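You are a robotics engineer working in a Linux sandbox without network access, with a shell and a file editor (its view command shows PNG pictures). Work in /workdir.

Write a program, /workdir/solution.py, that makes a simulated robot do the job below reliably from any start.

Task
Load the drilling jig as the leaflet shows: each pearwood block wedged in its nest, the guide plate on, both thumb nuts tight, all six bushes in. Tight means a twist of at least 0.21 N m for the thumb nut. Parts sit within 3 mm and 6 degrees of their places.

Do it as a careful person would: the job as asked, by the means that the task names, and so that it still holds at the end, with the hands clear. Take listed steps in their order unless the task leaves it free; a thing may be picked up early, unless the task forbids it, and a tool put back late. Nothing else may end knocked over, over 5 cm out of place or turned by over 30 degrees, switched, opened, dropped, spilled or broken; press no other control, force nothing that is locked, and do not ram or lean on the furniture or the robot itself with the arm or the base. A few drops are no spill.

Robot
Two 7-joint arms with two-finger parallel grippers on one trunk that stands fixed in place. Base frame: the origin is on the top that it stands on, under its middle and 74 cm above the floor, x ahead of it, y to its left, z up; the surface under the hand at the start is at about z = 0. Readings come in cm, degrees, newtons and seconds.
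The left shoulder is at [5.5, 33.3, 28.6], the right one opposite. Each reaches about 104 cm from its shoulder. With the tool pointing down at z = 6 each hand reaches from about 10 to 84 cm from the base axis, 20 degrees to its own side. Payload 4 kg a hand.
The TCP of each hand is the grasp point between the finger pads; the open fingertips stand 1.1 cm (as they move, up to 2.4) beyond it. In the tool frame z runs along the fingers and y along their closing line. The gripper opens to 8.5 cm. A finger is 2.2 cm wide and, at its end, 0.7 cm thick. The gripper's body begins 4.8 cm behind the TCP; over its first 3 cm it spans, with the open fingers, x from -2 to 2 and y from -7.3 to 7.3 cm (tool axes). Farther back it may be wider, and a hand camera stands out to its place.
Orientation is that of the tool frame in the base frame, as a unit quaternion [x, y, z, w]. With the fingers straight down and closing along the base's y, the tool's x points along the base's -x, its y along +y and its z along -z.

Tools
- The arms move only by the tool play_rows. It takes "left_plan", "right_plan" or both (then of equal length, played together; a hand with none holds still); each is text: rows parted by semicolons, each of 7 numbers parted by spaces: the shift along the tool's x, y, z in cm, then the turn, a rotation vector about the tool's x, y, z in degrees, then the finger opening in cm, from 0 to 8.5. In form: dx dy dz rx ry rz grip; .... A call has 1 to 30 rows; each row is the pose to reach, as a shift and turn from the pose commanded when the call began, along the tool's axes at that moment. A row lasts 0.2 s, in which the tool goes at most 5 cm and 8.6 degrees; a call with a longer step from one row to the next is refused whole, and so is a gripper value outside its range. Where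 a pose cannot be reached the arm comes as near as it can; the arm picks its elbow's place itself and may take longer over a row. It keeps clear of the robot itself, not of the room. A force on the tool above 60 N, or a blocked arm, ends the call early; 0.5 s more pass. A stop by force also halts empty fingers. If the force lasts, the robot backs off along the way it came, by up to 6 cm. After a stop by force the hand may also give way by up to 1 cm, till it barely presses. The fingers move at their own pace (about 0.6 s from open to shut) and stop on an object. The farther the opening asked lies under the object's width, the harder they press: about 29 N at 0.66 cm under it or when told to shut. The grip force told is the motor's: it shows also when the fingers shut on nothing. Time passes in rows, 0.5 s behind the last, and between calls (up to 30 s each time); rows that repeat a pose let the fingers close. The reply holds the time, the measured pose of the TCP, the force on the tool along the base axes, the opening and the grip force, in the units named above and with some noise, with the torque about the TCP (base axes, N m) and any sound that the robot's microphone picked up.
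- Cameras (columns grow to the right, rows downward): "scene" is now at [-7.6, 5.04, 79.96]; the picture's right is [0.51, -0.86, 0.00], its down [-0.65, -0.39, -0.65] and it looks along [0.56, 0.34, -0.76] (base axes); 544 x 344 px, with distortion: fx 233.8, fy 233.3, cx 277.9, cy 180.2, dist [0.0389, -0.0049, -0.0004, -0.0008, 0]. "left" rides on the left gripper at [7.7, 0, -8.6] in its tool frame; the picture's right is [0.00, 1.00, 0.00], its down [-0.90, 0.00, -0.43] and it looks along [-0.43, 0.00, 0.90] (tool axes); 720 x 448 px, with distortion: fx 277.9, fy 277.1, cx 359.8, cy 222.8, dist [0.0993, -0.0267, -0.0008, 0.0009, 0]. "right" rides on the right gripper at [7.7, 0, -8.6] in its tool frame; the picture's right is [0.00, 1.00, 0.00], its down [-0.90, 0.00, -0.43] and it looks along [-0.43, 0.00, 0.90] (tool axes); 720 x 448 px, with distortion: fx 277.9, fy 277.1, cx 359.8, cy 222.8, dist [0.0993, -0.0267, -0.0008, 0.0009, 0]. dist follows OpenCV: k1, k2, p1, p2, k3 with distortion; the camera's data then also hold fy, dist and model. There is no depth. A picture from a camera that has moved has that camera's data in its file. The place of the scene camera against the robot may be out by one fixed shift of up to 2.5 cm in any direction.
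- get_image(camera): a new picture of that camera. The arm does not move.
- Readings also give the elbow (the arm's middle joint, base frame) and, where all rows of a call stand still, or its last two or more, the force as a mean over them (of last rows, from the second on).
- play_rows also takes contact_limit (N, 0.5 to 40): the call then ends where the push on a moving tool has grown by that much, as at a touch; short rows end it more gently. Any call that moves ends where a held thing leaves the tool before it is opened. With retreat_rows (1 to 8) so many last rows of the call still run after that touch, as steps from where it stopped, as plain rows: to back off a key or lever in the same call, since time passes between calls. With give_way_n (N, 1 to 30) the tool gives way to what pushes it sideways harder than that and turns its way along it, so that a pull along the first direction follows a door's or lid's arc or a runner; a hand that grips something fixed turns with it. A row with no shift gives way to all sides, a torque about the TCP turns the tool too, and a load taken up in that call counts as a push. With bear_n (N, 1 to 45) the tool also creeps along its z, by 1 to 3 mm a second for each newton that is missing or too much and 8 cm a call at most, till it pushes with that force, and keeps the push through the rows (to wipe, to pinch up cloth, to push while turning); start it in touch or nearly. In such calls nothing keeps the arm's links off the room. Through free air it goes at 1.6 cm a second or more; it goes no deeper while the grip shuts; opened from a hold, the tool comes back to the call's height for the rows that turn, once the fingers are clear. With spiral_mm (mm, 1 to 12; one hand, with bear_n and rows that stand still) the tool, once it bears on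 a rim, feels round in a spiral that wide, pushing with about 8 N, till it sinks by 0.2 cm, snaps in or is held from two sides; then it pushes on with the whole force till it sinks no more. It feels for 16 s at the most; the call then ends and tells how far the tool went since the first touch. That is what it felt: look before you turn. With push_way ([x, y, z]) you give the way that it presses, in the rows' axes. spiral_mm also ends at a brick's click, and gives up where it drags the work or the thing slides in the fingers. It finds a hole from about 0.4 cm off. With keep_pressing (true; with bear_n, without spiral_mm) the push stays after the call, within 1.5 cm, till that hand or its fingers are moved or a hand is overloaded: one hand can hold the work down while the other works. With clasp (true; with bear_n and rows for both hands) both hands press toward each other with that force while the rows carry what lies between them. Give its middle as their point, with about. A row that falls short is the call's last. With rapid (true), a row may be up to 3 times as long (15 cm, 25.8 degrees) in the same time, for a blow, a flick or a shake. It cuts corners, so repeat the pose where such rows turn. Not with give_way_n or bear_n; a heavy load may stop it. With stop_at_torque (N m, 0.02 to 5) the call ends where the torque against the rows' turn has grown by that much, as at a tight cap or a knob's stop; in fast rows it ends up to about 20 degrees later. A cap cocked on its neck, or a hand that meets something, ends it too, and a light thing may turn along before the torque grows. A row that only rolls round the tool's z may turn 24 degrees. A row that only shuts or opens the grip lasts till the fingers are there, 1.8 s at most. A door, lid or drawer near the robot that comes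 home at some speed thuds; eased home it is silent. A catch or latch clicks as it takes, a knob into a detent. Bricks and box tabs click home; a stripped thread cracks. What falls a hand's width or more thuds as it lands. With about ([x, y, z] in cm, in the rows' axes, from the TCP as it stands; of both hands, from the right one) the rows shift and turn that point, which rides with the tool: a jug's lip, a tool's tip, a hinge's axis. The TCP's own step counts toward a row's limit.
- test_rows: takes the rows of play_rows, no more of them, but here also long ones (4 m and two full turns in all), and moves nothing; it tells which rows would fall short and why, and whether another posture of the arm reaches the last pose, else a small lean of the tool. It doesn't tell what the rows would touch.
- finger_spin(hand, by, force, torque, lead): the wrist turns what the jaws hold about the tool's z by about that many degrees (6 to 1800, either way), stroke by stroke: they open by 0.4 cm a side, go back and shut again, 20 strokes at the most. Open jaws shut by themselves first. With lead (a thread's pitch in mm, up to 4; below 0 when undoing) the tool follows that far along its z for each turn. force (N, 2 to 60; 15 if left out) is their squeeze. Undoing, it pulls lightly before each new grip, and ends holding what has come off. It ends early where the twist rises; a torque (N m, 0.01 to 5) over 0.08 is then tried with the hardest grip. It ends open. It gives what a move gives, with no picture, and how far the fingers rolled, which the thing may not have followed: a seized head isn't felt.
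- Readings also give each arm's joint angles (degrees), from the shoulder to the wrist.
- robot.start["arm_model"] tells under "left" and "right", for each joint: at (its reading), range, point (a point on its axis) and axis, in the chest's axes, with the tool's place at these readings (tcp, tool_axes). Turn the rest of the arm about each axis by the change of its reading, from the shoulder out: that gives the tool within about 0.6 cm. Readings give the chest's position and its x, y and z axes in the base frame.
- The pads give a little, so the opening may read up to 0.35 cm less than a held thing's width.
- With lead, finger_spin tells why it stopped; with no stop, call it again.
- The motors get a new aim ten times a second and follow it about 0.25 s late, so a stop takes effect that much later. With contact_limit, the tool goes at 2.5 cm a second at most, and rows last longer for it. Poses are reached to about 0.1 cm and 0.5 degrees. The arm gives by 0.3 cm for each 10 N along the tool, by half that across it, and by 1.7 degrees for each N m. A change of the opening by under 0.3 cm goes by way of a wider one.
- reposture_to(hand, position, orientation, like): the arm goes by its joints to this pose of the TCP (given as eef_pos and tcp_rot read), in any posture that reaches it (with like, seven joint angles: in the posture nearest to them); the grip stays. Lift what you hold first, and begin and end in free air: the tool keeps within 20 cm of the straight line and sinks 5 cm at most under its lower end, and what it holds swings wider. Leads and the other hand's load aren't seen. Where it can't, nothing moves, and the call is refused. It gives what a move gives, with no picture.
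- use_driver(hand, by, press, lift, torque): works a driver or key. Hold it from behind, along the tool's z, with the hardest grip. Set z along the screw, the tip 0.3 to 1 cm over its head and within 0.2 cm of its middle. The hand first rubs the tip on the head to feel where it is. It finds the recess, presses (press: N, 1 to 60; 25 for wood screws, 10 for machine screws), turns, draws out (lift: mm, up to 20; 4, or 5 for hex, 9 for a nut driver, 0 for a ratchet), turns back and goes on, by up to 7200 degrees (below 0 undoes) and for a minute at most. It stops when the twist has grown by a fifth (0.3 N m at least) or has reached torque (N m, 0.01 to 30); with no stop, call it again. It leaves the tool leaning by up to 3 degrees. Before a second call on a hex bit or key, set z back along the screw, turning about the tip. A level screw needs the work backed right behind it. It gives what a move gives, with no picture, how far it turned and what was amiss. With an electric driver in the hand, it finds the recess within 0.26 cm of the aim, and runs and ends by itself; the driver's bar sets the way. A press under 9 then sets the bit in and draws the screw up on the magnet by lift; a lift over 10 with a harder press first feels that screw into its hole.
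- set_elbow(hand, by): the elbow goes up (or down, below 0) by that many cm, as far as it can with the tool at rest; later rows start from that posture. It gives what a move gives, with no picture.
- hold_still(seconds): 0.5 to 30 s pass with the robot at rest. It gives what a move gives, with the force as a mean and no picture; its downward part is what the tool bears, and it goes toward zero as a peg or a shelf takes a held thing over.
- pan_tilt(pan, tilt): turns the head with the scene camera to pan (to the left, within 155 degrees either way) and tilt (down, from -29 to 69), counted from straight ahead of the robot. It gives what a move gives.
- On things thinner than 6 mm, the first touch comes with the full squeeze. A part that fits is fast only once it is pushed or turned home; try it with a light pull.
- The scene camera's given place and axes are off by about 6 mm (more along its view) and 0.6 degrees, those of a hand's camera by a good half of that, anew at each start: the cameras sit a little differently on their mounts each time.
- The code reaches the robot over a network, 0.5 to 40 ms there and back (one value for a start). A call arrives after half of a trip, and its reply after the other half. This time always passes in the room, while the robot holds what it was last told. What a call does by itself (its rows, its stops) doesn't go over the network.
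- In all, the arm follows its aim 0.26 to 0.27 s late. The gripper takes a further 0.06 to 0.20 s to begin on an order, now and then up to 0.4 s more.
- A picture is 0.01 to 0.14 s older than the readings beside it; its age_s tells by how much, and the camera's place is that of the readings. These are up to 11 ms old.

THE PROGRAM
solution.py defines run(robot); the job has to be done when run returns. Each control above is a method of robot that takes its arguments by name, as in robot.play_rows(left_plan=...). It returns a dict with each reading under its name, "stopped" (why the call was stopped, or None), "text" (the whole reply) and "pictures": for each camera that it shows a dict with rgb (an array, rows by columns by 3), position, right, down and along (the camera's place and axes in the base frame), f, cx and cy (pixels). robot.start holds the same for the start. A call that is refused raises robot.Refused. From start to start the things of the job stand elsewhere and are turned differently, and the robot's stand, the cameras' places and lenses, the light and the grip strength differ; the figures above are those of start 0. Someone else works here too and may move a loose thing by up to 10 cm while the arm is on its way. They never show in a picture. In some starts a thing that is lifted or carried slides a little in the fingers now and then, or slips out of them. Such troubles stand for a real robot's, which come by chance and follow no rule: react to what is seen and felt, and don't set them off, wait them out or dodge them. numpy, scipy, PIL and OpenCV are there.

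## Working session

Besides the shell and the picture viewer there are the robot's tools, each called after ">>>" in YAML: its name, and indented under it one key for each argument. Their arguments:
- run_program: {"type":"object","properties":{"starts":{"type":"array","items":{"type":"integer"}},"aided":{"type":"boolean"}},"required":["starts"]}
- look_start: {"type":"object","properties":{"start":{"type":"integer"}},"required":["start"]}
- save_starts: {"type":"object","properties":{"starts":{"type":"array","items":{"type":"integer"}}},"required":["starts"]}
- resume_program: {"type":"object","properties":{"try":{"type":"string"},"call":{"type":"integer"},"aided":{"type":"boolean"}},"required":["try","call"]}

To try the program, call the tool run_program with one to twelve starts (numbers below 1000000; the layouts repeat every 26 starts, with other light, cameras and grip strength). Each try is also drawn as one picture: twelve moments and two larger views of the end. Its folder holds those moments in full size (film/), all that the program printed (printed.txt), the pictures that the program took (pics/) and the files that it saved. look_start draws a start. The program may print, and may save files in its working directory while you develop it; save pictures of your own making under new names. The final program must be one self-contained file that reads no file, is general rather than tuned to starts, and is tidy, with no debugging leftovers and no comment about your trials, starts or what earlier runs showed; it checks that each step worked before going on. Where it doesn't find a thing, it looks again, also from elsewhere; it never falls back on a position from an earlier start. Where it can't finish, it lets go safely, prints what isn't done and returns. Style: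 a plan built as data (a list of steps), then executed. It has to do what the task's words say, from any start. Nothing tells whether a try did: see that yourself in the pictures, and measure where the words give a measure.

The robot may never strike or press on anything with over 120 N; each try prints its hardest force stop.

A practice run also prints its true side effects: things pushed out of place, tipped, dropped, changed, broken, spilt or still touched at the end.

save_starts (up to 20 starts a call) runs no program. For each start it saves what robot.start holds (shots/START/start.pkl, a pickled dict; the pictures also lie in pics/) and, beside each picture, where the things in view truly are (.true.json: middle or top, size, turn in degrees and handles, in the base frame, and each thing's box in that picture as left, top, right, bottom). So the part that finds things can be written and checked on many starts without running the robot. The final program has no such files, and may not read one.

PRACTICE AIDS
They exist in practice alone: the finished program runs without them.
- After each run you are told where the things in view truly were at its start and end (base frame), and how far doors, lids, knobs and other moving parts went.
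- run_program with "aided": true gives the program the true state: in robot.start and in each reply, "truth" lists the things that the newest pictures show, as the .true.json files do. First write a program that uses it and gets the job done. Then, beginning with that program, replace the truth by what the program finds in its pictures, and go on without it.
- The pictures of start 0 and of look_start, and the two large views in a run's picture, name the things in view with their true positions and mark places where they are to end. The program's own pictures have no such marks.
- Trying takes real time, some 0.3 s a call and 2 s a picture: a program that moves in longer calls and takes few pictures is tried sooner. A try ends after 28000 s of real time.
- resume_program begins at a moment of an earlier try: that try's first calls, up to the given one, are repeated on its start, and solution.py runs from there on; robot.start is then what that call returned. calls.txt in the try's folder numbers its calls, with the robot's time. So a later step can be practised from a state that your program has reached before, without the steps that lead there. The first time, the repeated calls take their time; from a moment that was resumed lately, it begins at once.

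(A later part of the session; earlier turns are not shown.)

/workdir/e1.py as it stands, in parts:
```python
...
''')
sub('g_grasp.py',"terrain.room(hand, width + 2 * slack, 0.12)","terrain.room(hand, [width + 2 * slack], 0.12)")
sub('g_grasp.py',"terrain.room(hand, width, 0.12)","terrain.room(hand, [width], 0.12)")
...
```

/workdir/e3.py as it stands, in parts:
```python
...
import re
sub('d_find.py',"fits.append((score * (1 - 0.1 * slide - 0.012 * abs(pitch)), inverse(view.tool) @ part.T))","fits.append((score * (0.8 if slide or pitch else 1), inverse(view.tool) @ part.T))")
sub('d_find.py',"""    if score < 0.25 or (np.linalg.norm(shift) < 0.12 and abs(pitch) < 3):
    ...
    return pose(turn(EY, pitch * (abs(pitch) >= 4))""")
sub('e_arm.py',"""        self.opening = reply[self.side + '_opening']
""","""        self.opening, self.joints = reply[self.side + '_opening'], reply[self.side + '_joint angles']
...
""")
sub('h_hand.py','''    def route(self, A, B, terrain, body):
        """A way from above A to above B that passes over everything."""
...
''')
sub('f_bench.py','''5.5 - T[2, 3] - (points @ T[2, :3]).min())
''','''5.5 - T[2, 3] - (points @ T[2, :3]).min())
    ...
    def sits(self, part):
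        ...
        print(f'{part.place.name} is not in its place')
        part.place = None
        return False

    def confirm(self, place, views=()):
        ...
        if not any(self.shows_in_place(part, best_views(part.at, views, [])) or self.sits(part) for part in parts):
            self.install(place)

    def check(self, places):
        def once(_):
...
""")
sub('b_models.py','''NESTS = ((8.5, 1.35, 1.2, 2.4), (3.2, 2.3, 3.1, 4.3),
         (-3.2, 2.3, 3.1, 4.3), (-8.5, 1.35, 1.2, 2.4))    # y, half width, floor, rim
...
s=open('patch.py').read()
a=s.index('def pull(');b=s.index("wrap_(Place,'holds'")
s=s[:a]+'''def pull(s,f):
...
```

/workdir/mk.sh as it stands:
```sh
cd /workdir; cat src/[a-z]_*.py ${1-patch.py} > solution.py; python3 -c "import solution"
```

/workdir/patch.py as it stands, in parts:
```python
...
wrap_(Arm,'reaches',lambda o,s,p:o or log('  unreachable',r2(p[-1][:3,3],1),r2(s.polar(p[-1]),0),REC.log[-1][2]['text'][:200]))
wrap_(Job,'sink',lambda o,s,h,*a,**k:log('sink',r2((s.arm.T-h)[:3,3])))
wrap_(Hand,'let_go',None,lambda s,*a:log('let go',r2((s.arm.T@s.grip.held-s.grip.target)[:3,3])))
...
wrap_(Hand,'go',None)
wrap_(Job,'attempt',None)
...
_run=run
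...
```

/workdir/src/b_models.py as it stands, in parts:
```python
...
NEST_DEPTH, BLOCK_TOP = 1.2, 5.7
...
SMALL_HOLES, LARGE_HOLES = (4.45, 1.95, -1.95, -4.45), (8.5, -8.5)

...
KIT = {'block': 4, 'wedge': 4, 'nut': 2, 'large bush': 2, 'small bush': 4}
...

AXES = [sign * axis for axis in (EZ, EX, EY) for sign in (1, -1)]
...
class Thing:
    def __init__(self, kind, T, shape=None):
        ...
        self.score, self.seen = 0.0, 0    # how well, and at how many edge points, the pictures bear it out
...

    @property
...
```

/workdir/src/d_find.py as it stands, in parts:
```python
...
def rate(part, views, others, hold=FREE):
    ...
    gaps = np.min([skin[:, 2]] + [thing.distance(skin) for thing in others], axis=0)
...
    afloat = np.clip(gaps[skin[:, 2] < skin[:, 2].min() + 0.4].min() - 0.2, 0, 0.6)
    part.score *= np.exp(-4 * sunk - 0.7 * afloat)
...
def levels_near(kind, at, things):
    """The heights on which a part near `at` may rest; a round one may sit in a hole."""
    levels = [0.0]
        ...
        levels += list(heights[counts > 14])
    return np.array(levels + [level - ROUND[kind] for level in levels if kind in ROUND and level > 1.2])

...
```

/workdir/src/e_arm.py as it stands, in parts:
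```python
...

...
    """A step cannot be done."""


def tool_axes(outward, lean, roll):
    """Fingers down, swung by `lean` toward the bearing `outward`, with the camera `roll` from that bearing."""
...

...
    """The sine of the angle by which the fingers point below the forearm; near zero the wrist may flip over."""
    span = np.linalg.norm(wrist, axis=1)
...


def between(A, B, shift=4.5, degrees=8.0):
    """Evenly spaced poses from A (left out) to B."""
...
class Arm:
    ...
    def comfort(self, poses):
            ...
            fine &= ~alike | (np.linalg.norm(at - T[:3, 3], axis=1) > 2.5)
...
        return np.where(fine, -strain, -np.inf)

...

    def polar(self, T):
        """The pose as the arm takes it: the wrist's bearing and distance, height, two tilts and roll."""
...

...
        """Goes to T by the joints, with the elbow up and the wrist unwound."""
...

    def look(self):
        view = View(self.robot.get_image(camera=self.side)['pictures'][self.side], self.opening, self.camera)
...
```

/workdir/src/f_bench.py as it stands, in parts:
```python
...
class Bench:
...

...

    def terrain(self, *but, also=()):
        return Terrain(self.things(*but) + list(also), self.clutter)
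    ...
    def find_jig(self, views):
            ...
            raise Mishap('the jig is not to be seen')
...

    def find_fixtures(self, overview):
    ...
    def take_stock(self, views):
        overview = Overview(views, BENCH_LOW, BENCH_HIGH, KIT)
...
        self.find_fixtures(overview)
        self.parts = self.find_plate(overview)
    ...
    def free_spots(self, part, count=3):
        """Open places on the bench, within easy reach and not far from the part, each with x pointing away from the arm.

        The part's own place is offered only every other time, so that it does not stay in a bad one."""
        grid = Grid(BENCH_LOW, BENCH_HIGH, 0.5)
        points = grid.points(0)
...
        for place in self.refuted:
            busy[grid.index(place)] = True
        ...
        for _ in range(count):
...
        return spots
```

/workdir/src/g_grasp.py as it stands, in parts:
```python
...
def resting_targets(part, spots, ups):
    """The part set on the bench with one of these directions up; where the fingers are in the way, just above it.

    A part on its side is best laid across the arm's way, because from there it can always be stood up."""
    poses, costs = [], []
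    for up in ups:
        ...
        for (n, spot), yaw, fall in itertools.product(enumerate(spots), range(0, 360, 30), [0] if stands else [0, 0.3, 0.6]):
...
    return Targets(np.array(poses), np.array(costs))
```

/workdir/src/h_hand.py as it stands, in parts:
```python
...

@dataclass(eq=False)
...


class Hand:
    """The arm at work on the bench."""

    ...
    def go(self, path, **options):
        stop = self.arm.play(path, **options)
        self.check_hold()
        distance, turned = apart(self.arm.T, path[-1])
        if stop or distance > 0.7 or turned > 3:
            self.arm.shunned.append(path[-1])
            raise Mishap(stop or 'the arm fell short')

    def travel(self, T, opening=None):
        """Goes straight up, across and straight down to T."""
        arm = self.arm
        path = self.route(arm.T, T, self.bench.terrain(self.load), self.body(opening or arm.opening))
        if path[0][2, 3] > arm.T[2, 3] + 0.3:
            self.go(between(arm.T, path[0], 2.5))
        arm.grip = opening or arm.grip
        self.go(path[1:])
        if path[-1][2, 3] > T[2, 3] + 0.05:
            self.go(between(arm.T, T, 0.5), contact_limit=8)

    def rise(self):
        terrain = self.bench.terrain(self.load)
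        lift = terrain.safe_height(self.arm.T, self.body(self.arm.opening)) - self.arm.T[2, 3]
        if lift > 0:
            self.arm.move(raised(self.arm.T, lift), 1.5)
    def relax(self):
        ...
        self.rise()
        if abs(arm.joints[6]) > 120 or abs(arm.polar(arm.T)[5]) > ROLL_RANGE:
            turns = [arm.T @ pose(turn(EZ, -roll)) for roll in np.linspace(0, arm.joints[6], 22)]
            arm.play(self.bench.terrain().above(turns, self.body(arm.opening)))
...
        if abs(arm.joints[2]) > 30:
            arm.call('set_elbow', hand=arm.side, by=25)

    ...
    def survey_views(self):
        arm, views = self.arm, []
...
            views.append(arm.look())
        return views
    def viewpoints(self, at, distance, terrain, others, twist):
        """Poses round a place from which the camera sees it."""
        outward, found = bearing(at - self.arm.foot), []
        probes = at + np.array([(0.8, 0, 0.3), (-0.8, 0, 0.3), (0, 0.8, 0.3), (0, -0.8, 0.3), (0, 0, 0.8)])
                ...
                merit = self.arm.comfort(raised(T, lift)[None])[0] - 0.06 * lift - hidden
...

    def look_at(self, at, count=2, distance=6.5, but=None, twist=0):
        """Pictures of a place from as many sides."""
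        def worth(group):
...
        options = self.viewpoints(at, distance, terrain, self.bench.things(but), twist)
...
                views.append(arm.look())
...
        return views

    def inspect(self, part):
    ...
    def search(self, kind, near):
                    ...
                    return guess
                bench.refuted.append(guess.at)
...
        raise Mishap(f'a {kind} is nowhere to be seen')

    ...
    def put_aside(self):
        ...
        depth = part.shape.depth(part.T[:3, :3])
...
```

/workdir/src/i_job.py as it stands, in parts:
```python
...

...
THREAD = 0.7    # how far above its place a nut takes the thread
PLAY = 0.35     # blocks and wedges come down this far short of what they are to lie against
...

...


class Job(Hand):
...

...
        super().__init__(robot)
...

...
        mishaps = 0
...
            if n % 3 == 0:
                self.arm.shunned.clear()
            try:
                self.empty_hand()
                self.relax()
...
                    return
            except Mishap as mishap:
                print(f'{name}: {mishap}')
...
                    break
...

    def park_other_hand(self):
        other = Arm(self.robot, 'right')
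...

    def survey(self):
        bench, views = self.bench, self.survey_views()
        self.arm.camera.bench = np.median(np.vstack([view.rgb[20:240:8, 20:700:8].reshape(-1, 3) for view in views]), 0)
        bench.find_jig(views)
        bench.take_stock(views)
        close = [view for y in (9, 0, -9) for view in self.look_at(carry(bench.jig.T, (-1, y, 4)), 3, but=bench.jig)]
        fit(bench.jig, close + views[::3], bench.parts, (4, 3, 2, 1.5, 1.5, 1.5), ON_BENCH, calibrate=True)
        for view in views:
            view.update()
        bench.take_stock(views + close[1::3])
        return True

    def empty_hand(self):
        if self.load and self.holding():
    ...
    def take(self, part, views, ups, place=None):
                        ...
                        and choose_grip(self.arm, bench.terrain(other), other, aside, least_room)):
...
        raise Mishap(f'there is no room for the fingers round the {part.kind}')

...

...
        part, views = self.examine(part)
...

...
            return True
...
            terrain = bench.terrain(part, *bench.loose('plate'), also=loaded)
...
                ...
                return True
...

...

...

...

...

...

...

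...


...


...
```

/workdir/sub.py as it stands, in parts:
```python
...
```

```bash
cd /workdir; grep -n "slope\|0.55 if" src/*.py | cut -c1-80; python3 - <<'E'
from sub import sub
# --- parts in holes
sub('b_models.py',"""ROUND = ('nut', 'small bush', 'large bush')
""","""ROUND = {'nut': 0.5, 'small bush': 1.0, 'large bush': 1.0}    # with the length that may sit in a hole
""")
sub('b_models.py',"""        self.tries, self.place = 0, None
""","""        self.tries, self.place, self.tight, self.harmless_at = 0, None, False, None
""")
sub('d_find.py',"""    sunk = np.mean(gaps < (-0.6 if part.kind == 'nut' else -0.25))
""","""    in_hole = (part.kind in ROUND and part.T[2, 2] > 0.8) & (part.shape.skin[::2, 2] < -0.15) & (skin[:, 2] > 0)
    sunk = np.mean(~in_hole & (gaps < (-0.6 if part.kind == 'nut' else -0.25)))
""")
sub('d_find.py',"""may rest; a nut's boss may sit in a hole.""","""may rest; a round one may sit in a hole.""")
sub('d_find.py',"""[level - 0.5 for level in levels[1:] if kind == 'nut'])""","""[level - ROUND[kind] for level in levels if kind in ROUND and level > 1.2])""")
# --- arm
sub('e_arm.py',"""def tool_axes(""","""class Failure(Exception):
    \"\"\"A step cannot be done.\"\"\"


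def tool_axes(""")
sub('e_arm.py',"""    def look(self):""","""    def reposture(self, T):
        \"\"\"Goes to T by the joints, with the elbow up and the wrist unwound.\"\"\"
        self.call('reposture_to', hand=self.side, position=T[:3, 3].tolist(),
                  orientation=Rotation.from_matrix(T[:3, :3]).as_quat().tolist(),
                  like=[-float(self.polar(T)[0]), 5, 0, 115, 0, 40, 0])

    def look(self):""")
sub('e_arm.py',"""        slope = np.arcsin(wrist[:, 2] / span) - np.arccos(np.clip((FOREARM ** 2 + span ** 2 - UPPER_ARM ** 2) / (2 * FOREARM * span), -1, 1))
        bend = (z[:, :2] * unit(wrist[:, :2])).sum(1) * np.sin(slope) - z[:, 2] * np.cos(slope)
        strain = 0.15 * (roll / ROLL_RANGE) ** 2 + np.clip(0.15 - bend, 0, 0.3) + lean_cost(lean_of(poses))
""","""        strain = 0.15 * (roll / ROLL_RANGE) ** 2 + np.clip(0.15 - wrist_bend(wrist, z), 0, 0.3) + lean_cost(lean_of(poses))
""")
sub('e_arm.py',"""def between(""","""def wrist_bend(wrist, fingers):
    \"\"\"The sine of the angle by which the fingers point below the forearm; near zero the wrist may flip over.\"\"\"
    span = np.linalg.norm(wrist, axis=1)
    corner = np.arccos(np.clip((FOREARM ** 2 + span ** 2 - UPPER_ARM ** 2) / (2 * FOREARM * span), -1, 1))
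    slope = np.arcsin(wrist[:, 2] / span) - corner
    return (fingers[:, :2] * unit(wrist[:, :2])).sum(1) * np.sin(slope) - fingers[:, 2] * np.cos(slope)


def between(""")
# --- spots
sub('f_bench.py',"""        \"\"\"Open places on the bench, within easy reach and not far from the part.\"\"\"
""","""        \"\"\"Open places on the bench, within easy reach and not far from the part, each with x pointing away from the arm.

        The part's own place is offered only every other time, so that it does not stay in a bad one.\"\"\"
""")
sub('f_bench.py',"""        busy = np.maximum(height_map(self.things(part), grid), self.clutter[FLOOR_PLAN.index(points)]) > 0
""","""        things = self.things(part) if part.tries % 2 else self.things()
        busy = np.maximum(height_map(things, grid), self.clutter[FLOOR_PLAN.index(points)]) > 0
""")
sub('f_bench.py',"""            spots.append(points[np.unravel_index(merit.argmax(), merit.shape)])
            merit[np.linalg.norm(points - spots[-1], axis=2) < 10] = -9
""","""            at = points[np.unravel_index(merit.argmax(), merit.shape)]
            spots.append(pose(turn(EZ, bearing(at - self.foot.at)), at))
            merit[np.linalg.norm(points - at, axis=2) < 10] = -9
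""")
sub('g_grasp.py',"""where the fingers are in the way, just above it.\"\"\"
""","""where the fingers are in the way, just above it.

    A part on its side is best laid across the arm's way, because from there it can always be stood up.\"\"\"
""")
sub('g_grasp.py',"""            poses.append(pose(turn(EZ, yaw) @ R, spot + (z + fall) * EZ))
            costs.append(0.05 * n + 0.6 * fall)
""","""            T = pose(turn(EZ, yaw) @ R, (z + fall) * EZ)
            poses.append(spot @ T)
            costs.append(0.05 * n + 0.6 * fall + 1.5 * max(abs(T[0, 2]) - 0.4, 0) * (part.kind != 'block'))
""")
# --- hand
sub('h_hand.py',"""        if abs(arm.joints[6]) > 120 or abs(arm.polar(arm.T)[5]) > ROLL_RANGE:
            turns = [arm.T @ pose(turn(EZ, -roll)) for roll in np.linspace(0, arm.joints[6], 22)]
            arm.play(self.bench.terrain().above(turns, self.body(arm.opening)))
        if abs(arm.joints[2]) > 30:
""","""        if abs(arm.joints[6]) > 120 or abs(arm.polar(arm.T)[5]) > ROLL_RANGE:
            turns = [arm.T @ pose(turn(EZ, -roll)) for roll in np.linspace(0, arm.joints[6], 22)]
            arm.play(self.bench.terrain().above(turns, self.body(arm.opening)))
        if abs(arm.joints[4]) > 70 or arm.joints[5] < 5:
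            rest = arm.stance(60, 40, 27, 20, 0)
            arm.move(raised(arm.T, max(18 - arm.T[2, 3], 0)))
            arm.play(self.route(arm.T, rest, self.bench.terrain(), self.body(arm.opening)))
            if abs(arm.joints[4]) > 45 or arm.joints[5] < 5:
                arm.reposture(rest)
        if abs(arm.joints[2]) > 30:
""")
sub('h_hand.py',"""        for outward, reach, z, lean, roll in SURVEY:
            T = pose(tool_axes(outward, lean, roll), arm.foot + reach * turn(EZ, outward)[:, 0] + z * EZ)
            self.travel(raised(T, max(self.bench.terrain().safe_height(T, hand_skin(8.5)) - z, 0)), 8.5)
""","""        for stance in SURVEY:
            self.travel(self.bench.terrain().above([arm.stance(*stance)], hand_skin(8.5))[0], 8.5)
""")
sub('e_arm.py',"""    def polar(self, T):""","""    def stance(self, outward, reach, z, lean, roll):
        return pose(tool_axes(outward, lean, roll), self.foot + reach * turn(EZ, outward)[:, 0] + z * EZ)

    def polar(self, T):""")
sub('h_hand.py',"""        def worth(group):
            spread = min((angle(a[1], b[1]) for a, b in itertools.combinations(group, 2)), default=0)
            return np.mean([entry[0] for entry in group]) + min(spread, 50) / 60
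        terrain, views = self.bench.terrain(), []
        options = self.viewpoints(at, distance, terrain, self.bench.things(but), twist)
        group = max(itertools.combinations(options, min(count, len(options))), key=worth) if options else ()
        poses = [entry[2] for entry in group]
        if poses and self.arm.polar(self.arm.T)[5] > 0:
            poses.reverse()
        for T in poses:
            if self.arm.reaches(self.route(self.arm.T, T, terrain, self.body(8.5))):
                self.travel(T, 8.5)
                views.append(self.arm.look())
        if not views:
            raise Mishap('a place cannot be looked at')
        return views
""","""        def worth(group):
            spread = min((angle(a.side, b.side) for a, b in itertools.combinations(used + list(group), 2)), default=0)
            return np.mean([point.merit for point in group]) + min(spread, 50) / 60
        arm, terrain, used, views = self.arm, self.bench.terrain(), [], []
        options = self.viewpoints(at, distance, terrain, self.bench.things(but), twist)
        end = -1 if arm.polar(arm.T)[5] > 0 else 0
        while options and len(views) < count:
            point = max(itertools.combinations(options, min(count - len(views), len(options))), key=worth)[end]
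            options.remove(point)
            if arm.reaches(self.route(arm.T, point.T, terrain, self.body(8.5))):
                self.travel(point.T, 8.5)
                used.append(point)
                views.append(arm.look())
        if len(views) < 2:
            raise Mishap('a place cannot be seen from two sides')
        return views
""")
sub('h_hand.py',"""        \"\"\"Poses round a place from which the camera sees it, each with its merit and the camera's direction.\"\"\"
""","""        \"\"\"Poses round a place from which the camera sees it.\"\"\"
""")
sub('h_hand.py',"""                found.append((merit, unit(eye - at), raised(T, lift)))
        return [entry for entry in found if np.isfinite(entry[0])]
""","""                found.append(Viewpoint(raised(T, lift), unit(eye - at), merit))
        return [point for point in found if np.isfinite(point.merit)]
""")
sub('h_hand.py',"""class Hand:
""","""@dataclass(eq=False)
class Viewpoint:
    T: np.ndarray
    side: np.ndarray     # from the place toward the camera
    merit: float


class Hand:
""")
sub('h_hand.py',"""                bench.refuted.append(guess.at)
        raise""","""                bench.refuted.append(guess.at)
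        bench.refuted = bench.refuted[2:]
        raise""")
sub('h_hand.py',"""        self.check_hold()
        self.go(between(arm.T, raised(arm.T, 2.5), 0.5), contact_limit=10)
""","""        self.check_hold()
        if self.bench.on_stud(part):
            self.unscrew()
        stuck = arm.move(raised(arm.T, 2.5), 0.5, contact_limit=10)
        self.check_hold()
        if stuck:
            arm.move(pick, 0.3, contact_limit=4)
            self.let_go(grip.opening - grip.width)
            raise Mishap(f'the {part.kind} does not come free')

    def unscrew(self):
        \"\"\"Runs the nut between the fingers off its stud.\"\"\"
        arm, self.load.tight = self.arm, False
        for _ in range(3):
            arm.spin(-1080, -NUT_LEAD, 1)
            if self.holding():
                arm.set_grip(0)
                return
        self.load = None
        raise Mishap('the nut does not come off its stud')
""")
sub('f_bench.py',"""    def terrain(self""","""    def on_stud(self, part):
        x, y, z = carry(inverse(self.jig.T), part.at)
        return part.kind == 'nut' and np.hypot(x, abs(y) - STUD_Y) < 0.4 and z > SHOULDER_Z

    def terrain(self""")
sub('b_models.py',"""SMALL_HOLES, LARGE""","""NUT_LEAD = 1.25    # mm
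SMALL_HOLES, LARGE""")
sub('h_hand.py',"""        return self.set_down(pose(part.T[:3, :3], spots[0] + depth * EZ))""","""        return self.set_down(pose(part.T[:3, :3], carry(spots[0], depth * EZ)))""")
E
python3 - <<'E'
s=open('/workdir/src/i_job.py').read()
def rep(a,b):
    global s
    assert s.count(a)==1,(s.count(a),a[:60]);s=s.replace(a,b)
def cut(a,b,new):
    global s
    i=s.index(a);j=s.index(b,i) if b else len(s);s=s[:i]+new+s[j:]
rep("""ATTEMPTS = 10
NUT_LEAD, NUT_TORQUE = 1.25, 0.3
""","""ROUNDS, MISHAPS = 22, 8    # how often a step is taken up, and how often it may go wrong
NUT_TORQUE = 0.3
""")
cut("class Job(Hand):","    def empty_hand",'''class Job(Hand):
    """Each step returns whether it is done; `attempt` repeats it until it is."""

    def __init__(self, robot, places):
        super().__init__(robot)
        self.robot, self.places, self.upset = robot, places, False

    def attempt(self, name, step, *arguments):
        mishaps = 0
        for n in range(ROUNDS):
            if n % 3 == 0:
                self.arm.shunned.clear()
            try:
                self.empty_hand()
                self.relax()
                if step(self, *arguments):
                    return
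            except Mishap as mishap:
                print(f'{name}: {mishap}')
                mishaps, self.upset = mishaps + 1, True
                if mishaps == MISHAPS:
                    break
        raise Failure(f'{name} would not go')

    def park_other_hand(self):
        other = Arm(self.robot, 'right')
        return not other.move(pose(other.T[:3, :3], other.foot + (26, 0, 35)))

    def survey(self):
        bench, views = self.bench, self.survey_views()
        self.arm.camera.bench = np.median(np.vstack([view.rgb[20:240:8, 20:700:8].reshape(-1, 3) for view in views]), 0)
        bench.find_jig(views)
        bench.take_stock(views)
        close = [view for y in (9, 0, -9) for view in self.look_at(carry(bench.jig.T, (-1, y, 4)), 3, but=bench.jig)]
        fit(bench.jig, close + views[::3], bench.parts, (4, 3, 2, 1.5, 1.5, 1.5), ON_BENCH, calibrate=True)
        for view in views:
            view.update()
        bench.take_stock(views + close[1::3])
        return True

''')
rep("""                    self.take(*self.examine(other), [EZ] if other.kind != 'block' else [other.T[2, :3]])
                    return False
""","""                    return self.set_aside(other)
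""")
cut("    def clear_jig(self","    def bring_to(",'''    def set_aside(self, part):
        part, views = self.examine(part)
        return self.take(part, views, aside_ups(part))

    def obstructs(self, part):
        """Whether a loose part lies in the way of the work, or where the work would shut it in."""
        bench, skin = self.bench, part.skin()
        loaded = [Thing(place.kind, place.poses(bench.jig)[0]) for place in self.places]
        if any(thing.distance(skin).min() < 0.3 for thing in loaded + bench.loose('plate')):
            return True
        if part.harmless_at is not part.T and bench.jig.distance(skin).min() < 4:
            terrain = bench.terrain(part, *bench.loose('plate'), also=loaded)
            options = self.options(part, aside_ups(part), None)
            if not any(choose_grip(self.arm, terrain, part, targets, 0.3) for targets in options):
                return True
        part.harmless_at = part.T
        return False

    def next_part(self, place):
        """What lies in the way comes first; then the part of the right kind that needs the least turning."""
        def trouble(part):
            turning = min(angle(part.T[2, :3], up) for up in place.ups())
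            return turning - 100 * (part.tries % 5 > 0) + 300 * (part.tries // 5)
        strays = [part for part in self.bench.loose() if part.kind != 'plate' and self.obstructs(part)]
        if strays:
            return max(strays, key=lambda part: part.at[2] - part.tries)
        return min(self.bench.loose(place.kind) or [self.search(place.kind, None)], key=trouble)

    def install(self, place):
        if self.upset and place.against:
            self.confirm(place.against)
        self.upset = False
        part = self.next_part(place)
        if part.kind != place.kind:
            return self.set_aside(part)
        part, views = self.examine(part)
        if place.holds(part, self.bench.jig) and (part.tight or part.kind != 'nut'):
            part.place = place
            return True
        if not self.take(part, views, place.ups(), place):
            return False
        place.fit_in(self, self.bring_to(place), place)
        part.place, part.T = place, self.grip.target
        return self.sits(part)

''')
rep("""        tight = tight and arm.spin(60, NUT_LEAD, NUT_TORQUE)
        self.relax()
        if not tight:
""","""        part.tight = tight and arm.spin(60, NUT_LEAD, NUT_TORQUE)
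        self.relax()
        if not part.tight:
""")
rep("""        part.place = None
        return False
""","""        part.place, self.upset = None, True
        return False
""")
rep("""            self.install(place)

    def check""","""            self.attempt(place.name, Job.install, place)

    def check""")
cut("    def check(self",None,'''    def check(self, places):
        views = [view for y in (9, 0, -9) for view in self.look_at(carry(self.bench.jig.T, (-1.5, y, 6.5)), 2)]
        for place in places:
            self.confirm(place, views)
        return True

    def finish(self):
        """Puts down what the hand may still hold, and lifts it clear."""
        arm = self.arm
        if self.load and self.holding():
            try:
                self.put_aside()
            except Mishap:
                arm.move(raised(arm.T, 2 - arm.T[2, 3]), 0.5, contact_limit=3)
                self.let_go(1.0)
        arm.move(raised(arm.T, max(25 - arm.T[2, 3], 0)))


def list_places():
    """Where the parts belong, in the leaflet's order."""
    cube = Rotation.create_group('O').as_matrix()
    spins = [turn(EZ, yaw) for yaw in range(0, 360, 15)]
    plate_top = SHOULDER_Z + 1
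    blocks, wedges = [], []
    for n, (y, half_width, floor) in enumerate(NESTS, 1):
        on_edge = half_width < 2
        turns = [R for R in cube if abs(R[1 if on_edge else 2, 2]) > 0.5]
        at = (POCKET_X[1] - 2.25, y, floor + (2.25 if on_edge else 1.3))
        blocks.append(Place(f'block {n}', 'block', at, turns, NEST_DEPTH, 26, Job.seat_block))
        at = (POCKET_X[0] + 0.525, y, floor + 2)
        wedges.append(Place(f'wedge {n}', 'wedge', at, spins[::12], BLOCK_TOP - floor, 42, Job.drive_wedge, blocks[-1]))
    plate = Place('guide plate', 'plate', (0, 0, plate_top - 0.5), [R for R in cube if abs(R[0, 0] * R[1, 1]) > 0.5],
                  STUD_TOP - SHOULDER_Z, 26, Job.lay_plate)
    nuts = [Place(f'thumb nut {n}', 'nut', (0, y, plate_top + 0.72), spins, STUD_TOP - plate_top, 3, Job.tighten_nut)
            for n, y in enumerate((STUD_Y, -STUD_Y), 1)]
    bushes = [Place(f'{kind} {n}', kind, (0, y, plate_top), spins, 1.1, 12, Job.push_bush)
              for kind, holes in (('small bush', SMALL_HOLES), ('large bush', LARGE_HOLES)) for n, y in enumerate(holes, 1)]
    return blocks + wedges + [plate] + nuts + bushes


def build_plan(places):
    """The steps in their order, each as its name, a method of the job and that method's arguments."""
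    nested = [place for place in places if place.kind in ('block', 'wedge')]
    on_top = [place for place in places if place not in nested]
    return [('parking the right hand', Job.park_other_hand),
            ('survey', Job.survey),
            *((place.name, Job.install, place) for place in nested),
            ('checking the nests', Job.check, nested),
            *((place.name, Job.install, place) for place in on_top),
            ('last check', Job.check, [place for place in on_top if 'bush' in place.kind])]


def run(robot):
    places = list_places()
    job, plan = Job(robot, places), build_plan(places)
    try:
        while plan:
            job.attempt(*plan[0])
            plan.pop(0)
        print('The jig is loaded.')
    except Failure as failure:
        print(f'Stopped, since {failure}. Not done: ' + ', '.join(step[0] for step in plan))
    finally:
        job.finish()
''')
rep("""class Job(Hand):""",'''def aside_ups(part):
    """Which way up a part is best set aside."""
    return [part.T[2, :3] if part.kind == 'block' else EZ]


class Job(Hand):''')
open('/workdir/src/i_job.py','w').write(s)
E
cd /workdir; python3 - <<'E'
from sub import sub
sub('f_bench.py',"""        overview = Overview(views, BENCH_LOW, BENCH_HIGH, KIT)
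        self.find_fixtures""","""        overview = Overview(views, BENCH_LOW, BENCH_HIGH, KIT)
        self.fixtures, self.parts = [self.foot, self.jig], []
        self.find_fixtures""")
sub('f_bench.py',"        self.jig, self.fixtures = jig, [self.foot, jig]\n","        self.jig = jig\n")
s=open('patch.py').read()
i=s.index('def pull(');j=s.index("wrap_(Job,'sink'")
s=s[:i]+s[j:]
s=s.replace("wrap_(Job,'attempt',None)","wrap_(Job,'attempt',None)\nwrap_(Job,'set_aside',None,lambda s,p:log('aside',p.kind,r2(p.at,1)))\nwrap_(Arm,'reposture',lambda o,s,T:log('  reposture',s.joints),lambda s,T:log('  flipped',s.joints))")
open('patch.py','w').write(s)
E
sh mk.sh; sed -i "s/^places=.*/places=J.places=list_places()/" t9.py; sed -i "s/\[arm.foot+45\*turn(EZ,20)\[:,0\]\]/[pose(turn(EZ,20),arm.foot+45*turn(EZ,20)[:,0])]/" t15.py; time python3 t9.py 0 1 13 | cut -c1-170
```

```text
src/d_find.py:252:        fits.append((score * (0.55 if pitch else 0.8 if slide 
src/e_arm.py:73:        slope = np.arcsin(wrist[:, 2] / span) - np.arccos(np.cli
src/e_arm.py:74:        bend = (z[:, :2] * unit(wrist[:, :2])).sum(1) * np.sin(s
== 0
block 1 [27.5 86.3  2.3] t90 opt 0 0.2 lean 0>0 w 2.6 3.8 [-0.    0.    3.61] face 0 room 1.0 [33.2 64.5  3.4] 0.4s
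block 2 [39.  98.8  1.3] t0 opt 0 0.2 lean 20>20 w 4.5 5.7 [-0.9   0.    2.39] face 0 room 0.2 [33.2 59.2  4.4] 1.9s
block 3 [42.3 68.5  1.3] t0 opt 0 0.2 lean 0>0 w 4.5 5.7 [0.   0.   2.32] face 0 room 0.3 [33.2 52.8  4.4] 0.2s
block 4 [20.4 76.3  2.3] t90 opt 0 0.2 lean 0>0 w 2.6 3.8 [0.   0.   3.46] face 0 room 0.2 [33.2 47.5  3.4] 0.7s
wedge 1 [36.7 75.   2. ] t0 opt 0 0.2 lean 0>0 w 2.4 3.6 [-0.9   0.    3.22] face -180 room 0.2 [30.4 64.5  3.2] 6.1s
wedge 2 [37.9 83.9  2. ] t0 opt 0 0.2 lean 0>0 w 1.0 2.2 [-0.   -0.    3.42] face 90 room 2.0 [30.4 59.2  5.1] 0.4s
wedge 3 [26.  66.1  1. ] t81 opt 1 0.2 lean 21>60 w 2.4 3.6 [0.6  0.   1.74] face 20 room -1.0 [13.5 74.   2. ] 0.5s
wedge 4 [26.  71.9  0.5] t90 opt 1 0.2 lean 30>60 w 2.4 3.6 [0.9  0.   2.19] face 20 room -1.0 [13.5 74.5  2. ] 0.2s
guide plate [22.2 56.   1.7] t0 opt 0 0.2 lean 0>0 w 3.8 5.0 [0.   0.   1.74] face 90 room 0.5 [33.9 56.   6.5] 0.1s
thumb nut 1 [26.3 29.1  2.6] t0 opt 1 0.2 lean 10>10 w 2.8 4.0 [0.   0.   1.97] face -11 room -1.0 [47.  25.   0.8] 0.3s
thumb nut 2 [26.1 34.2  2.6] t0 opt 1 0.2 lean 10>10 w 2.8 4.0 [0.   0.   1.97] face -0 room -1.0 [46.  33.   0.8] 0.3s
small bush 1 [47.  50.3  1.1] t0 opt 0 0.2 lean 0>0 w 1.6 2.8 [-0.   -0.    2.69] face 45 room 1.0 [33.9 60.5  7. ] 2.1s
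small bush 2 [36.5 24.9  1.1] t0 opt 0 0.2 lean 0>0 w 1.6 2.8 [-0.6   0.    2.69] face -60 room 0.5 [33.9 58.   7. ] 1.3s
small bush 3 [16.4 35.4  1.1] t0 opt 1 0.2 lean 30>30 w 1.6 2.8 [ 0.3  -0.    2.25] face 75 room 1.0 [46.  33.   1.1] 0.2s
small bush 4 [25.  51.3  1.1] t180 opt 2 0.2 lean 50>40 w 1.6 2.8 [-0.3   0.    1.97] face 152 room -1.0 [15.5 73.5  1.4] 1.1s
large bush 1 [41.8 49.4  1.1] t0 opt 0 0.2 lean 0>0 w 3.0 4.2 [-0.    0.    2.61] face 45 room 0.5 [33.9 64.5  7. ] 2.0s
large bush 2 [46.5 54.9  1.1] t0 opt 0 0.2 lean 0>0 w 3.0 4.2 [0.   0.   2.61] face 30 room 0.5 [33.9 47.5  7. ] 3.0s
== 1
wedge 1 [48.4 80.6  2. ] t0 opt 0 0.2 lean 0>0 w 2.4 3.6 [ 0.9  -0.    3.22] face 0 room 0.2 [30.4 54.6  3.2] 6.0s
wedge 4 [26.  63.2  1.2] t90 opt 1 0.2 lean 40>50 w 1.0 1.7 [0.9  0.   1.92] face 6 room -1.0 [23.  71.5  2. ] 1.0s
guide plate [22.2 46.1  1.7] t0 opt 0 0.2 lean 10>10 w 3.8 5.0 [0.3  0.   1.52] face 90 room 0.2 [33.9 46.1  6.6] 0.2s
small bush 2 [14.5 22.1  1.1] t0 opt 1 0.2 lean 20>20 w 1.6 2.8 [0.3  0.   2.18] face -33 room 2.0 [46.  20.   1.1] 0.4s
small bush 3 [27.9 40.5  1.9] t0 opt 0 0.2 lean 10>10 w 1.6 2.8 [0.9  0.   2.83] face 15 room 0.5 [33.9 44.1  7.1] 0.4s
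small bush 4 [24.7 28.7  0.8] t90 opt 1 0.2 lean 40>50 w 1.6 2.8 [ 0.   -0.    2.61] face -73 room 1.0 [46.5 23.5  1.1] 0.2s
large bush 1 [16.1 42.7  1.1] t0 opt 1 0.2 lean 20>20 w 3.0 4.2 [0.3 0.  2.1] face 76 room 2.0 [26.5 69.5  1.1] 0.4s
large bush 2 [ 9.9 43.3  1.1] t0 opt 1 0.2 lean 30>30 w 3.0 4.2 [ 0.3  -0.    2.17] face 84 room 2.0 [21.  72.   1.1] 0.4s
== 13
wedge 1 [14.4 58.5  2. ] t0 opt 0 0.2 lean 0>0 w 2.4 3.6 [0.9  0.   3.22] face -0 room 0.2 [30.2 54.5  3.2] 6.1s
wedge 4 [ 9.4 81.1  2. ] t0 opt 0 0.2 lean 0>0 w 2.4 3.6 [0.9  0.   3.22] face -0 room 0.2 [30.2 37.5  3.2] 7.4s
guide plate [22.  46.   1.7] t0 opt 0 0.2 lean 10>10 w 3.8 5.0 [ 0.3  -0.    1.82] face 90 room 0.5 [33.7 46.   6.5] 0.2s
small bush 4 [26.8 28.4  0.8] t90 opt 2 0.2 lean 40>40 w 1.6 2.8 [0.6  0.   1.97] face -105 room -1.0 [46.  22.5  0.8] 0.2s
large bush 1 [ 4.6 18.8  1.1] t0 opt 1 0.2 lean 20>20 w 3.0 4.2 [ 0.3 -0.   2.1] face -18 room 2.0 [46.  20.   1.1] 0.2s
large bush 2 [15.7 33.7  1.1] t0 opt 1 0.2 lean 30>30 w 3.0 4.2 [0.3  0.   2.17] face 65 room 0.5 [44.  36.   1.1] 0.2s
real	1m1.478s
user	1m1.453s
sys	0m0.281s
```

```bash
cd /workdir; grep -h -A6 "== thumb" runs/013_start{0,12,14}/log.txt | grep sink | cut -d' ' -f5-; python3 - <<'E'
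from sub import sub
sub('i_job.py',"return max(strays, key=lambda part: part.at[2] - part.tries)","return max(strays, key=lambda part: (part.kind != place.kind, part.at[2] - part.tries))")
open('inject.py','w').write('''
_sits=Job.sits;DONE=[]
def sits(s,p):
    out=_sits(s,p)
    if out and p.kind=='nut' and not DONE and s.bench.jig.at[1]>54:
        DONE.append(1);p.place=None;p.tight=False;log('INJECT nut');return False
    return out
Job.sits=sits
_lower=Job.lower;DONE2=[]
def lower(s,hand,start,degrees=.4):
    if 'bush' in s.load.kind and s.load.kind not in DONE2 and s.bench.jig.at[1]<48:
        DONE2.append(s.load.kind);log('INJECT cock');s.sink(shifted(hand,(0.45 if 'large' in s.load.kind else .3,0,0)),start);s.let_go(1.0);raise Mishap('injected')
    return _lower(s,hand,start,degrees)
Job.lower=lower
''')
E
sh mk.sh "patch.py inject.py"
```

```text
sink [-0.04, -0.03, 0.68]
```

>>> run_program:
  starts: [0,1,13,19]
  aided: true

```text
start 0: the program ran to its end; ended at 1399 s after 748 calls; force stops 0; side effects: none; picture: runs/016_start0/film.png
truly, at the start (base frame, cm): pearwood block middle [27.4, 86.3, 2.3], turned -5.0 degrees; locking wedge middle [25.9, 71.6, 1.2], turned 90.0 degrees; pearwood block middle [42.1, 68.5, 1.3], turned 177.0 degrees; locking wedge middle [25.9, 66.1, 1.3], turned -90.0 degrees; pearwood block middle [38.9, 98.8, 1.3], turned 15.0 degrees; locking wedge middle [36.6, 75.0, 2.0], turned -156.0 degrees; pearwood block middle [20.3, 76.2, 2.3], turned -80.0 degrees; locking wedge middle [37.7, 83.8, 2.0], turned -32.0 degrees; guide plate middle [22.1, 56.0, 1.7], turned -90.0 degrees; small drill bush middle [16.3, 35.4, 1.1], turned 14.0 degrees; small drill bush middle [46.9, 50.2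, 1.1], turned 132.0 degrees; small drill bush middle [24.9, 51.2, 1.1], turned -13.0 degrees; small drill bush middle [36.4, 24.8, 1.1], turned 59.0 degrees; large drill bush middle [41.7, 49.4, 1.1], turned 103.0 degrees; large drill bush middle [46.4, 54.8, 1.1], turned 164.0 degrees; thumb nut middle [26.0, 34.2, 2.6], turned -89.0 degrees
truly, at the end (base frame, cm): pearwood block middle [33.0, 47.5, 3.5], turned 27.0 degrees; locking wedge middle [30.3, 64.6, 3.2], turned 90.0 degrees; locking wedge middle [30.3, 59.3, 5.1], turned 90.0 degrees; pearwood block middle [33.1, 59.2, 4.4], turned -90.0 degrees; pearwood block middle [33.1, 64.5, 3.5], turned 74.0 degrees; locking wedge middle [30.3, 47.5, 3.2], turned -90.0 degrees; guide plate middle [33.7, 55.9, 6.5], turned -90.0 degrees; small drill bush middle [16.3, 35.4, 1.1], turned 14.0 degrees; small drill bush middle [12.5, 67.1, 1.1], turned 66.0 degrees; large drill bush middle [41.7, 49.4, 1.1], turned 103.0 degrees; thumb nut middle [26.0, 34.2, 2.6], turned -89.0 degrees; thumb nut middle [32.5, 69.4, 8.1], turned -126.0 degrees; leaflet middle [60.2, 59.4, 13.3], turned -91.0 degrees; holly pipe stem middle [30.9, -31.5, 0.5], turned 9.0 degrees; redheart pipe stem middle [31.6, -38.0, 0.5], turned -5.0 degrees; wax cake middle [22.8, -31.0, 1.5], turned -4.0 degrees
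block 3 is not in its place
thumb nut 1: the nut is not between the fingers as it should be
thumb nut 1: the arm fell short
thumb nut 1: the arm fell short
thumb nut 1: the arm fell short
thumb nut 1: the arm fell short
thumb nut 1: the arm fell short
thumb nut 1: the arm fell short
thumb nut 1: the arm fell short
Stopped, since thumb nut 1 would not go. Not done: thumb nut 1, thumb nut 2, small bush 1, small bush 2, small bush 3, small bush 4, large bush 1, large bush 2, last check
calls 748 pics 145 clock 1399 real 1740

start 1: the program ran to its end; ended at 2078 s after 1276 calls; force stops 0; side effects: none; picture: runs/016_start1/film.png
truly, at the start (base frame, cm): pearwood block middle [21.6, 74.1, 2.3], turned -9.0 degrees; locking wedge middle [46.2, 61.7, 2.0], turned -36.0 degrees; pearwood block middle [48.2, 72.0, 1.3], turned 9.0 degrees; locking wedge middle [48.3, 80.5, 2.0], turned -52.0 degrees; pearwood block middle [14.6, 78.8, 1.3], turned 152.0 degrees; locking wedge middle [25.9, 63.1, 1.2], turned 34.0 degrees; pearwood block middle [38.9, 66.7, 2.3], turned -66.0 degrees; locking wedge middle [26.7, 76.0, 2.0], turned 82.0 degrees; guide plate middle [22.1, 46.0, 1.7], turned -90.0 degrees; small drill bush middle [41.3, 33.7, 1.1], turned 138.0 degrees; small drill bush middle [27.8, 40.5, 1.9], turned 136.0 degrees; small drill bush middle [24.5, 28.5, 0.8], turned -180.0 degrees; small drill bush middle [14.5, 22.0, 1.1], turned -165.0 degrees; large drill bush middle [16.0, 42.5, 1.1], turned -161.0 degrees; large drill bush middle [9.8, 43.2, 1.1], turned 99.0 degrees; thumb nut middle [36.7, 23.5, 3.0], turned -90.0 degrees
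truly, at the end (base frame, cm): pearwood block middle [33.0, 37.4, 3.5], turned -56.0 degrees; locking wedge middle [30.3, 42.8, 5.1], turned 90.0 degrees; pearwood block middle [33.0, 42.8, 4.4], turned 0.0 degrees; locking wedge middle [30.3, 49.2, 5.1], turned -90.0 degrees; pearwood block middle [33.1, 49.2, 4.4], turned 90.0 degrees; locking wedge middle [30.3, 37.5, 3.2], turned 90.0 degrees; pearwood block middle [33.0, 54.5, 3.5], turned 22.0 degrees; locking wedge middle [30.3, 54.5, 3.2], turned 89.0 degrees; guide plate middle [33.8, 46.1, 6.5], turned -90.0 degrees; small drill bush middle [33.8, 48.0, 7.0], turned -132.0 degrees; small drill bush middle [33.8, 41.6, 7.0], turned 136.0 degrees; small drill bush middle [33.7, 44.1, 7.0], turned -64.0 degrees; large drill bush middle [33.7, 37.5, 7.0], turned -141.0 degrees; large drill bush middle [33.8, 54.5, 7.0], turned 108.0 degrees; thumb nut middle [33.8, 60.0, 7.7], turned -46.0 degrees; thumb nut middle [33.8, 32.0, 7.7], turned -97.0 degrees
small bush 1: injected
large bush 1: injected
The jig is loaded.
calls 1276 pics 224 clock 2078 real 2760

start 13: the program ran to its end; ended at 2163 s after 1365 calls; force stops 0; side effects: none; picture: runs/016_start13/film.png
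truly, at the start (base frame, cm): pearwood block middle [15.4, 73.7, 2.3], turned 20.0 degrees; locking wedge middle [9.5, 81.0, 2.0], turned -155.0 degrees; pearwood block middle [40.1, 72.3, 1.3], turned -8.0 degrees; pearwood block middle [45.1, 86.1, 1.3], turned 73.0 degrees; locking wedge middle [37.1, 92.5, 2.0], turned 12.0 degrees; pearwood block middle [41.1, 66.3, 2.3], turned -67.0 degrees; locking wedge middle [43.0, 59.1, 2.0], turned 145.0 degrees; guide plate middle [22.1, 46.0, 1.7], turned -90.0 degrees; small drill bush middle [26.7, 28.3, 0.8], turned 180.0 degrees; small drill bush middle [40.2, 30.2, 1.1], turned -164.0 degrees; small drill bush middle [46.7, 18.6, 1.1], turned -8.0 degrees; small drill bush middle [41.1, 19.3, 1.1], turned -58.0 degrees; large drill bush middle [4.9, 18.6, 1.1], turned -16.0 degrees; large drill bush middle [15.9, 33.6, 1.1], turned 146.0 degrees; thumb nut middle [36.7, 23.5, 3.0], turned -90.0 degrees; thumb nut middle [31.7, 18.3, 2.2], turned -81.0 degrees
truly, at the end (base frame, cm): pearwood block middle [33.0, 37.5, 3.5], turned 2.0 degrees; locking wedge middle [30.3, 37.5, 3.2], turned 90.0 degrees; pearwood block middle [33.1, 49.2, 4.4], turned -90.0 degrees; locking wedge middle [30.3, 49.3, 5.1], turned 90.0 degrees; pearwood block middle [33.0, 42.8, 4.4], turned 0.0 degrees; locking wedge middle [30.3, 54.6, 3.2], turned 90.0 degrees; pearwood block middle [33.0, 54.5, 3.5], turned 53.0 degrees; locking wedge middle [30.3, 42.7, 5.1], turned -90.0 degrees; guide plate middle [33.7, 46.0, 6.5], turned -90.0 degrees; small drill bush middle [33.7, 41.6, 7.0], turned 24.0 degrees; small drill bush middle [33.7, 48.0, 7.0], turned -74.0 degrees; small drill bush middle [33.7, 44.1, 7.0], turned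 23.0 degrees; small drill bush middle [33.8, 50.4, 7.0], turned -15.0 degrees; large drill bush middle [33.7, 37.5, 7.0], turned 68.0 degrees; large drill bush middle [33.7, 54.5, 7.0], turned -68.0 degrees; thumb nut middle [33.8, 60.0, 7.7], turned -50.0 degrees
block 3: the block has moved
guide plate: the plate is not between the fingers as it should be
small bush 1: injected
large bush 1: injected
The jig is loaded.
calls 1365 pics 251 clock 2163 real 2812

start 19: the program ran to its end; ended at 2121 s after 1375 calls; force stops 0; side effects: none; picture: runs/016_start19/film.png
truly, at the start (base frame, cm): pearwood block middle [13.0, 62.1, 2.3], turned 10.0 degrees; locking wedge middle [36.2, 72.6, 2.0], turned 97.0 degrees; pearwood block middle [47.7, 76.1, 1.3], turned -9.0 degrees; locking wedge middle [36.5, 89.3, 2.0], turned -78.0 degrees; pearwood block middle [15.8, 69.6, 1.3], turned 56.0 degrees; locking wedge middle [31.3, 66.2, 0.5], turned 155.0 degrees; pearwood block middle [43.0, 58.6, 2.3], turned -34.0 degrees; locking wedge middle [41.4, 73.9, 2.0], turned 134.0 degrees; guide plate middle [22.1, 46.0, 1.7], turned -90.0 degrees; small drill bush middle [32.0, 33.7, 1.9], turned 108.0 degrees; small drill bush middle [10.5, 47.2, 1.1], turned -86.0 degrees; small drill bush middle [49.4, 15.0, 1.1], turned 112.0 degrees; small drill bush middle [22.0, 13.9, 0.8], turned 179.0 degrees; large drill bush middle [44.0, 30.2, 1.1], turned -70.0 degrees; large drill bush middle [16.7, 21.3, 1.1], turned 158.0 degrees; thumb nut middle [31.5, 18.8, 2.3], turned -97.0 degrees
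truly, at the end (base frame, cm): pearwood block middle [33.1, 54.5, 3.5], turned 7.0 degrees; locking wedge middle [30.3, 49.2, 5.1], turned 90.0 degrees; pearwood block middle [33.0, 42.8, 4.4], turned -90.0 degrees; locking wedge middle [30.2, 54.6, 3.2], turned -90.0 degrees; pearwood block middle [33.0, 49.2, 4.4], turned 0.0 degrees; locking wedge middle [30.3, 37.3, 3.2], turned 90.0 degrees; pearwood block middle [33.0, 37.5, 3.5], turned 40.0 degrees; locking wedge middle [30.3, 42.8, 5.1], turned 90.0 degrees; guide plate middle [33.8, 46.1, 6.5], turned -90.0 degrees; small drill bush middle [33.8, 41.6, 7.0], turned -105.0 degrees; small drill bush middle [33.8, 50.5, 7.0], turned -120.0 degrees; small drill bush middle [33.7, 48.0, 7.0], turned -130.0 degrees; small drill bush middle [33.8, 44.1, 7.0], turned 26.0 degrees; large drill bush middle [33.8, 54.5, 7.0], turned 9.0 degrees; large drill bush middle [33.8, 37.5, 7.0], turned -148.0 degrees; thumb nut middle [33.8, 32.0, 7.7], turned -92.0 degrees
small bush 1: injected
large bush 1: injected
The jig is loaded.
calls 1375 pics 239 clock 2121 real 2658
```

```bash
cd /workdir; python3 lg.py 016_start0 '== block 3' '== block 4' 30; echo ...; python3 lg.py 016_start0 '== guide' 'ZZ' 50
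```

```text
c249 p55 == block 3
c256 p57 inspect block 2 [42.26,68.48,1.3] 0.58 err [0.16,-0.02,0.0] tilt 0/0
c258 p57 grip block lean 0>0 w 4.5 5.7 held [0.0,-0.0,2.32] to [33.2,52.8,4.4]
c273 p59 sink [-0.01,0.01,1.04]
c274 p59   press 6 spiral [32.44,52.92,6.75] [-3.1,-7.5,6.4]  []
c277 p59 let go [-0.1,0.04,0.03]
c286 p61 sits block 3 False 0.75 171 [-0.06,0.08,0.33] t6 err [0.15,0.0,0.03] tilt 6/7
c292 p63 sits block 3 False 0.74 306 [-0.05,0.09,0.31] t6 err [0.16,0.01,0.01] tilt 6/7
c292 p63 == block 3
c298 p65 inspect block 2 [33.18,52.89,4.72] 0.61 err [0.18,-0.01,0.02] tilt 7/7
c298 p65 sits block 3 False 0.61 414 [-0.03,0.06,0.32] t7 err [0.18,-0.01,0.02] tilt 7/7
c300 p65 grip block lean 7>0 w 4.5 5.7 held [0.0,0.0,2.32] to [33.2,52.8,4.4]
c316 p67 sink [0.04,0.01,0.1]
c319 p67 let go [-0.04,-0.07,0.11]
c328 p69 sits block 3 True 0.77 156 [-0.07,-0.04,-0.0] t1 err [0.04,0.09,-0.0] tilt 1/0
...
c548 p105 == guide plate
c560 p109 inspect plate 4 [22.19,56.02,1.71] 0.78 err [0.09,0.02,0.01] tilt 1/0
c562 p109 grip plate lean 1>0 w 3.8 5.0 held [0.0,-0.0,1.74] to [33.9,56.0,6.5]
c578 p111 sink [0.05,0.02,-0.04]
c580 p111 let go [0.05,0.03,-0.05]
c595 p115 sits guide plate True 0.73 1015 [0.04,0.02,0.04] t1 err [0.13,0.05,0.09] tilt 1/0
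c596 p115 == thumb nut 1
c603 p117 inspect nut 2 [26.32,29.02,2.55] 0.51 err [0.12,0.02,-0.05] tilt 0/0
c605 p117 grip nut lean 10>10 w 2.8 4.0 held [0.0,0.0,1.97] to [47.0,25.0,0.8]
c617 p118   ! pick_up the nut is not between the fingers as it should be
c617 p118   ! install the nut is not between the fingers as it should be
c618 p118 search nut [26.30121983 28.98138376  2.55021792]
c639 p125 inspect nut 2 [23.11,30.46,2.55] 0.53 err [0.11,-0.04,-0.05] tilt 0/0
c639 p125 found [23.11,30.46,2.55]
c640 p125 == thumb nut 1
c646 p127 inspect nut 2 [23.1,30.45,2.55] 0.5 err [0.1,-0.05,-0.05] tilt 0/0
c648 p127 grip nut lean 20>20 w 2.8 4.0 held [0.0,0.0,2.09] to [47.5,27.0,0.8]
c663 p129 let go [0.02,0.01,-0.01]
c666 p129 == thumb nut 1
c673 p131 inspect nut 2 [47.51,27.0,0.75] 0.54 err [0.11,-0.0,-0.05] tilt 0/0
c675 p131 grip nut lean 0>0 w 2.8 4.0 held [0.0,0.0,1.98] to [33.9,70.0,7.8]
c693 p133 sink [-0.01,-0.03,0.59]
c695 p133   spin False [33.93,70.04,10.15] 720.0 []
c697 p133   spin False [33.87,69.99,9.5] 720.0 []
c699 p133   spin False [33.96,70.06,9.43] 720.0 []
c701 p133   spin True [33.96,70.07,9.77] 11.0 ['stopped: the twist at the wrist rose to the torque asked for']
c702 p133   spin True [33.9,70.03,9.82] 2.0 ['stopped: the twist at the wrist rose to the torque asked for']
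c710 p135 sits thumb nut 1 True 0.75 180 [-0.01,-0.05,-0.03] t3 err [0.08,-0.02,0.04] tilt 3/0
c710 p135 INJECT nut
c710 p135 == thumb nut 1
c716 p137 inspect nut 2 [33.93,70.01,7.8] 0.51 err [7.93,35.81,5.2] tilt 0/0
c716 p137 sits thumb nut 1 True 0.51 361 [0.04,-0.01,0.03] t0 err [7.93,35.81,5.2] tilt 0/0
c718 p137 grip nut lean 0>0 w 2.8 4.0 held [-0.0,0.0,1.98] to [33.9,70.0,7.8]
c724 p138   spin False [33.88,70.04,10.08] -920.0 []
c725 p138   spin False [33.88,70.06,10.34] -720.0 []
c726 p138   spin False [33.92,69.89,11.09] -720.0 ['stopped: it has come off its thread and is still held']
c729 p138   ! go the arm fell short
c729 p138   ! install the arm fell short
c729 p138 put aside
c731 p139   ! go the arm fell short
c731 p139   ! put_aside the arm fell short
c731 p139 put aside
c733 p140   ! go the arm fell short
c733 p140   ! put_aside the arm fell short
c733 p140 put aside
c735 p141   ! go the arm fell short
c735 p141   ! put_aside the arm fell short
c735 p141 put aside
c737 p142   ! go the arm fell short
c737 p142   ! put_aside the arm fell short
```

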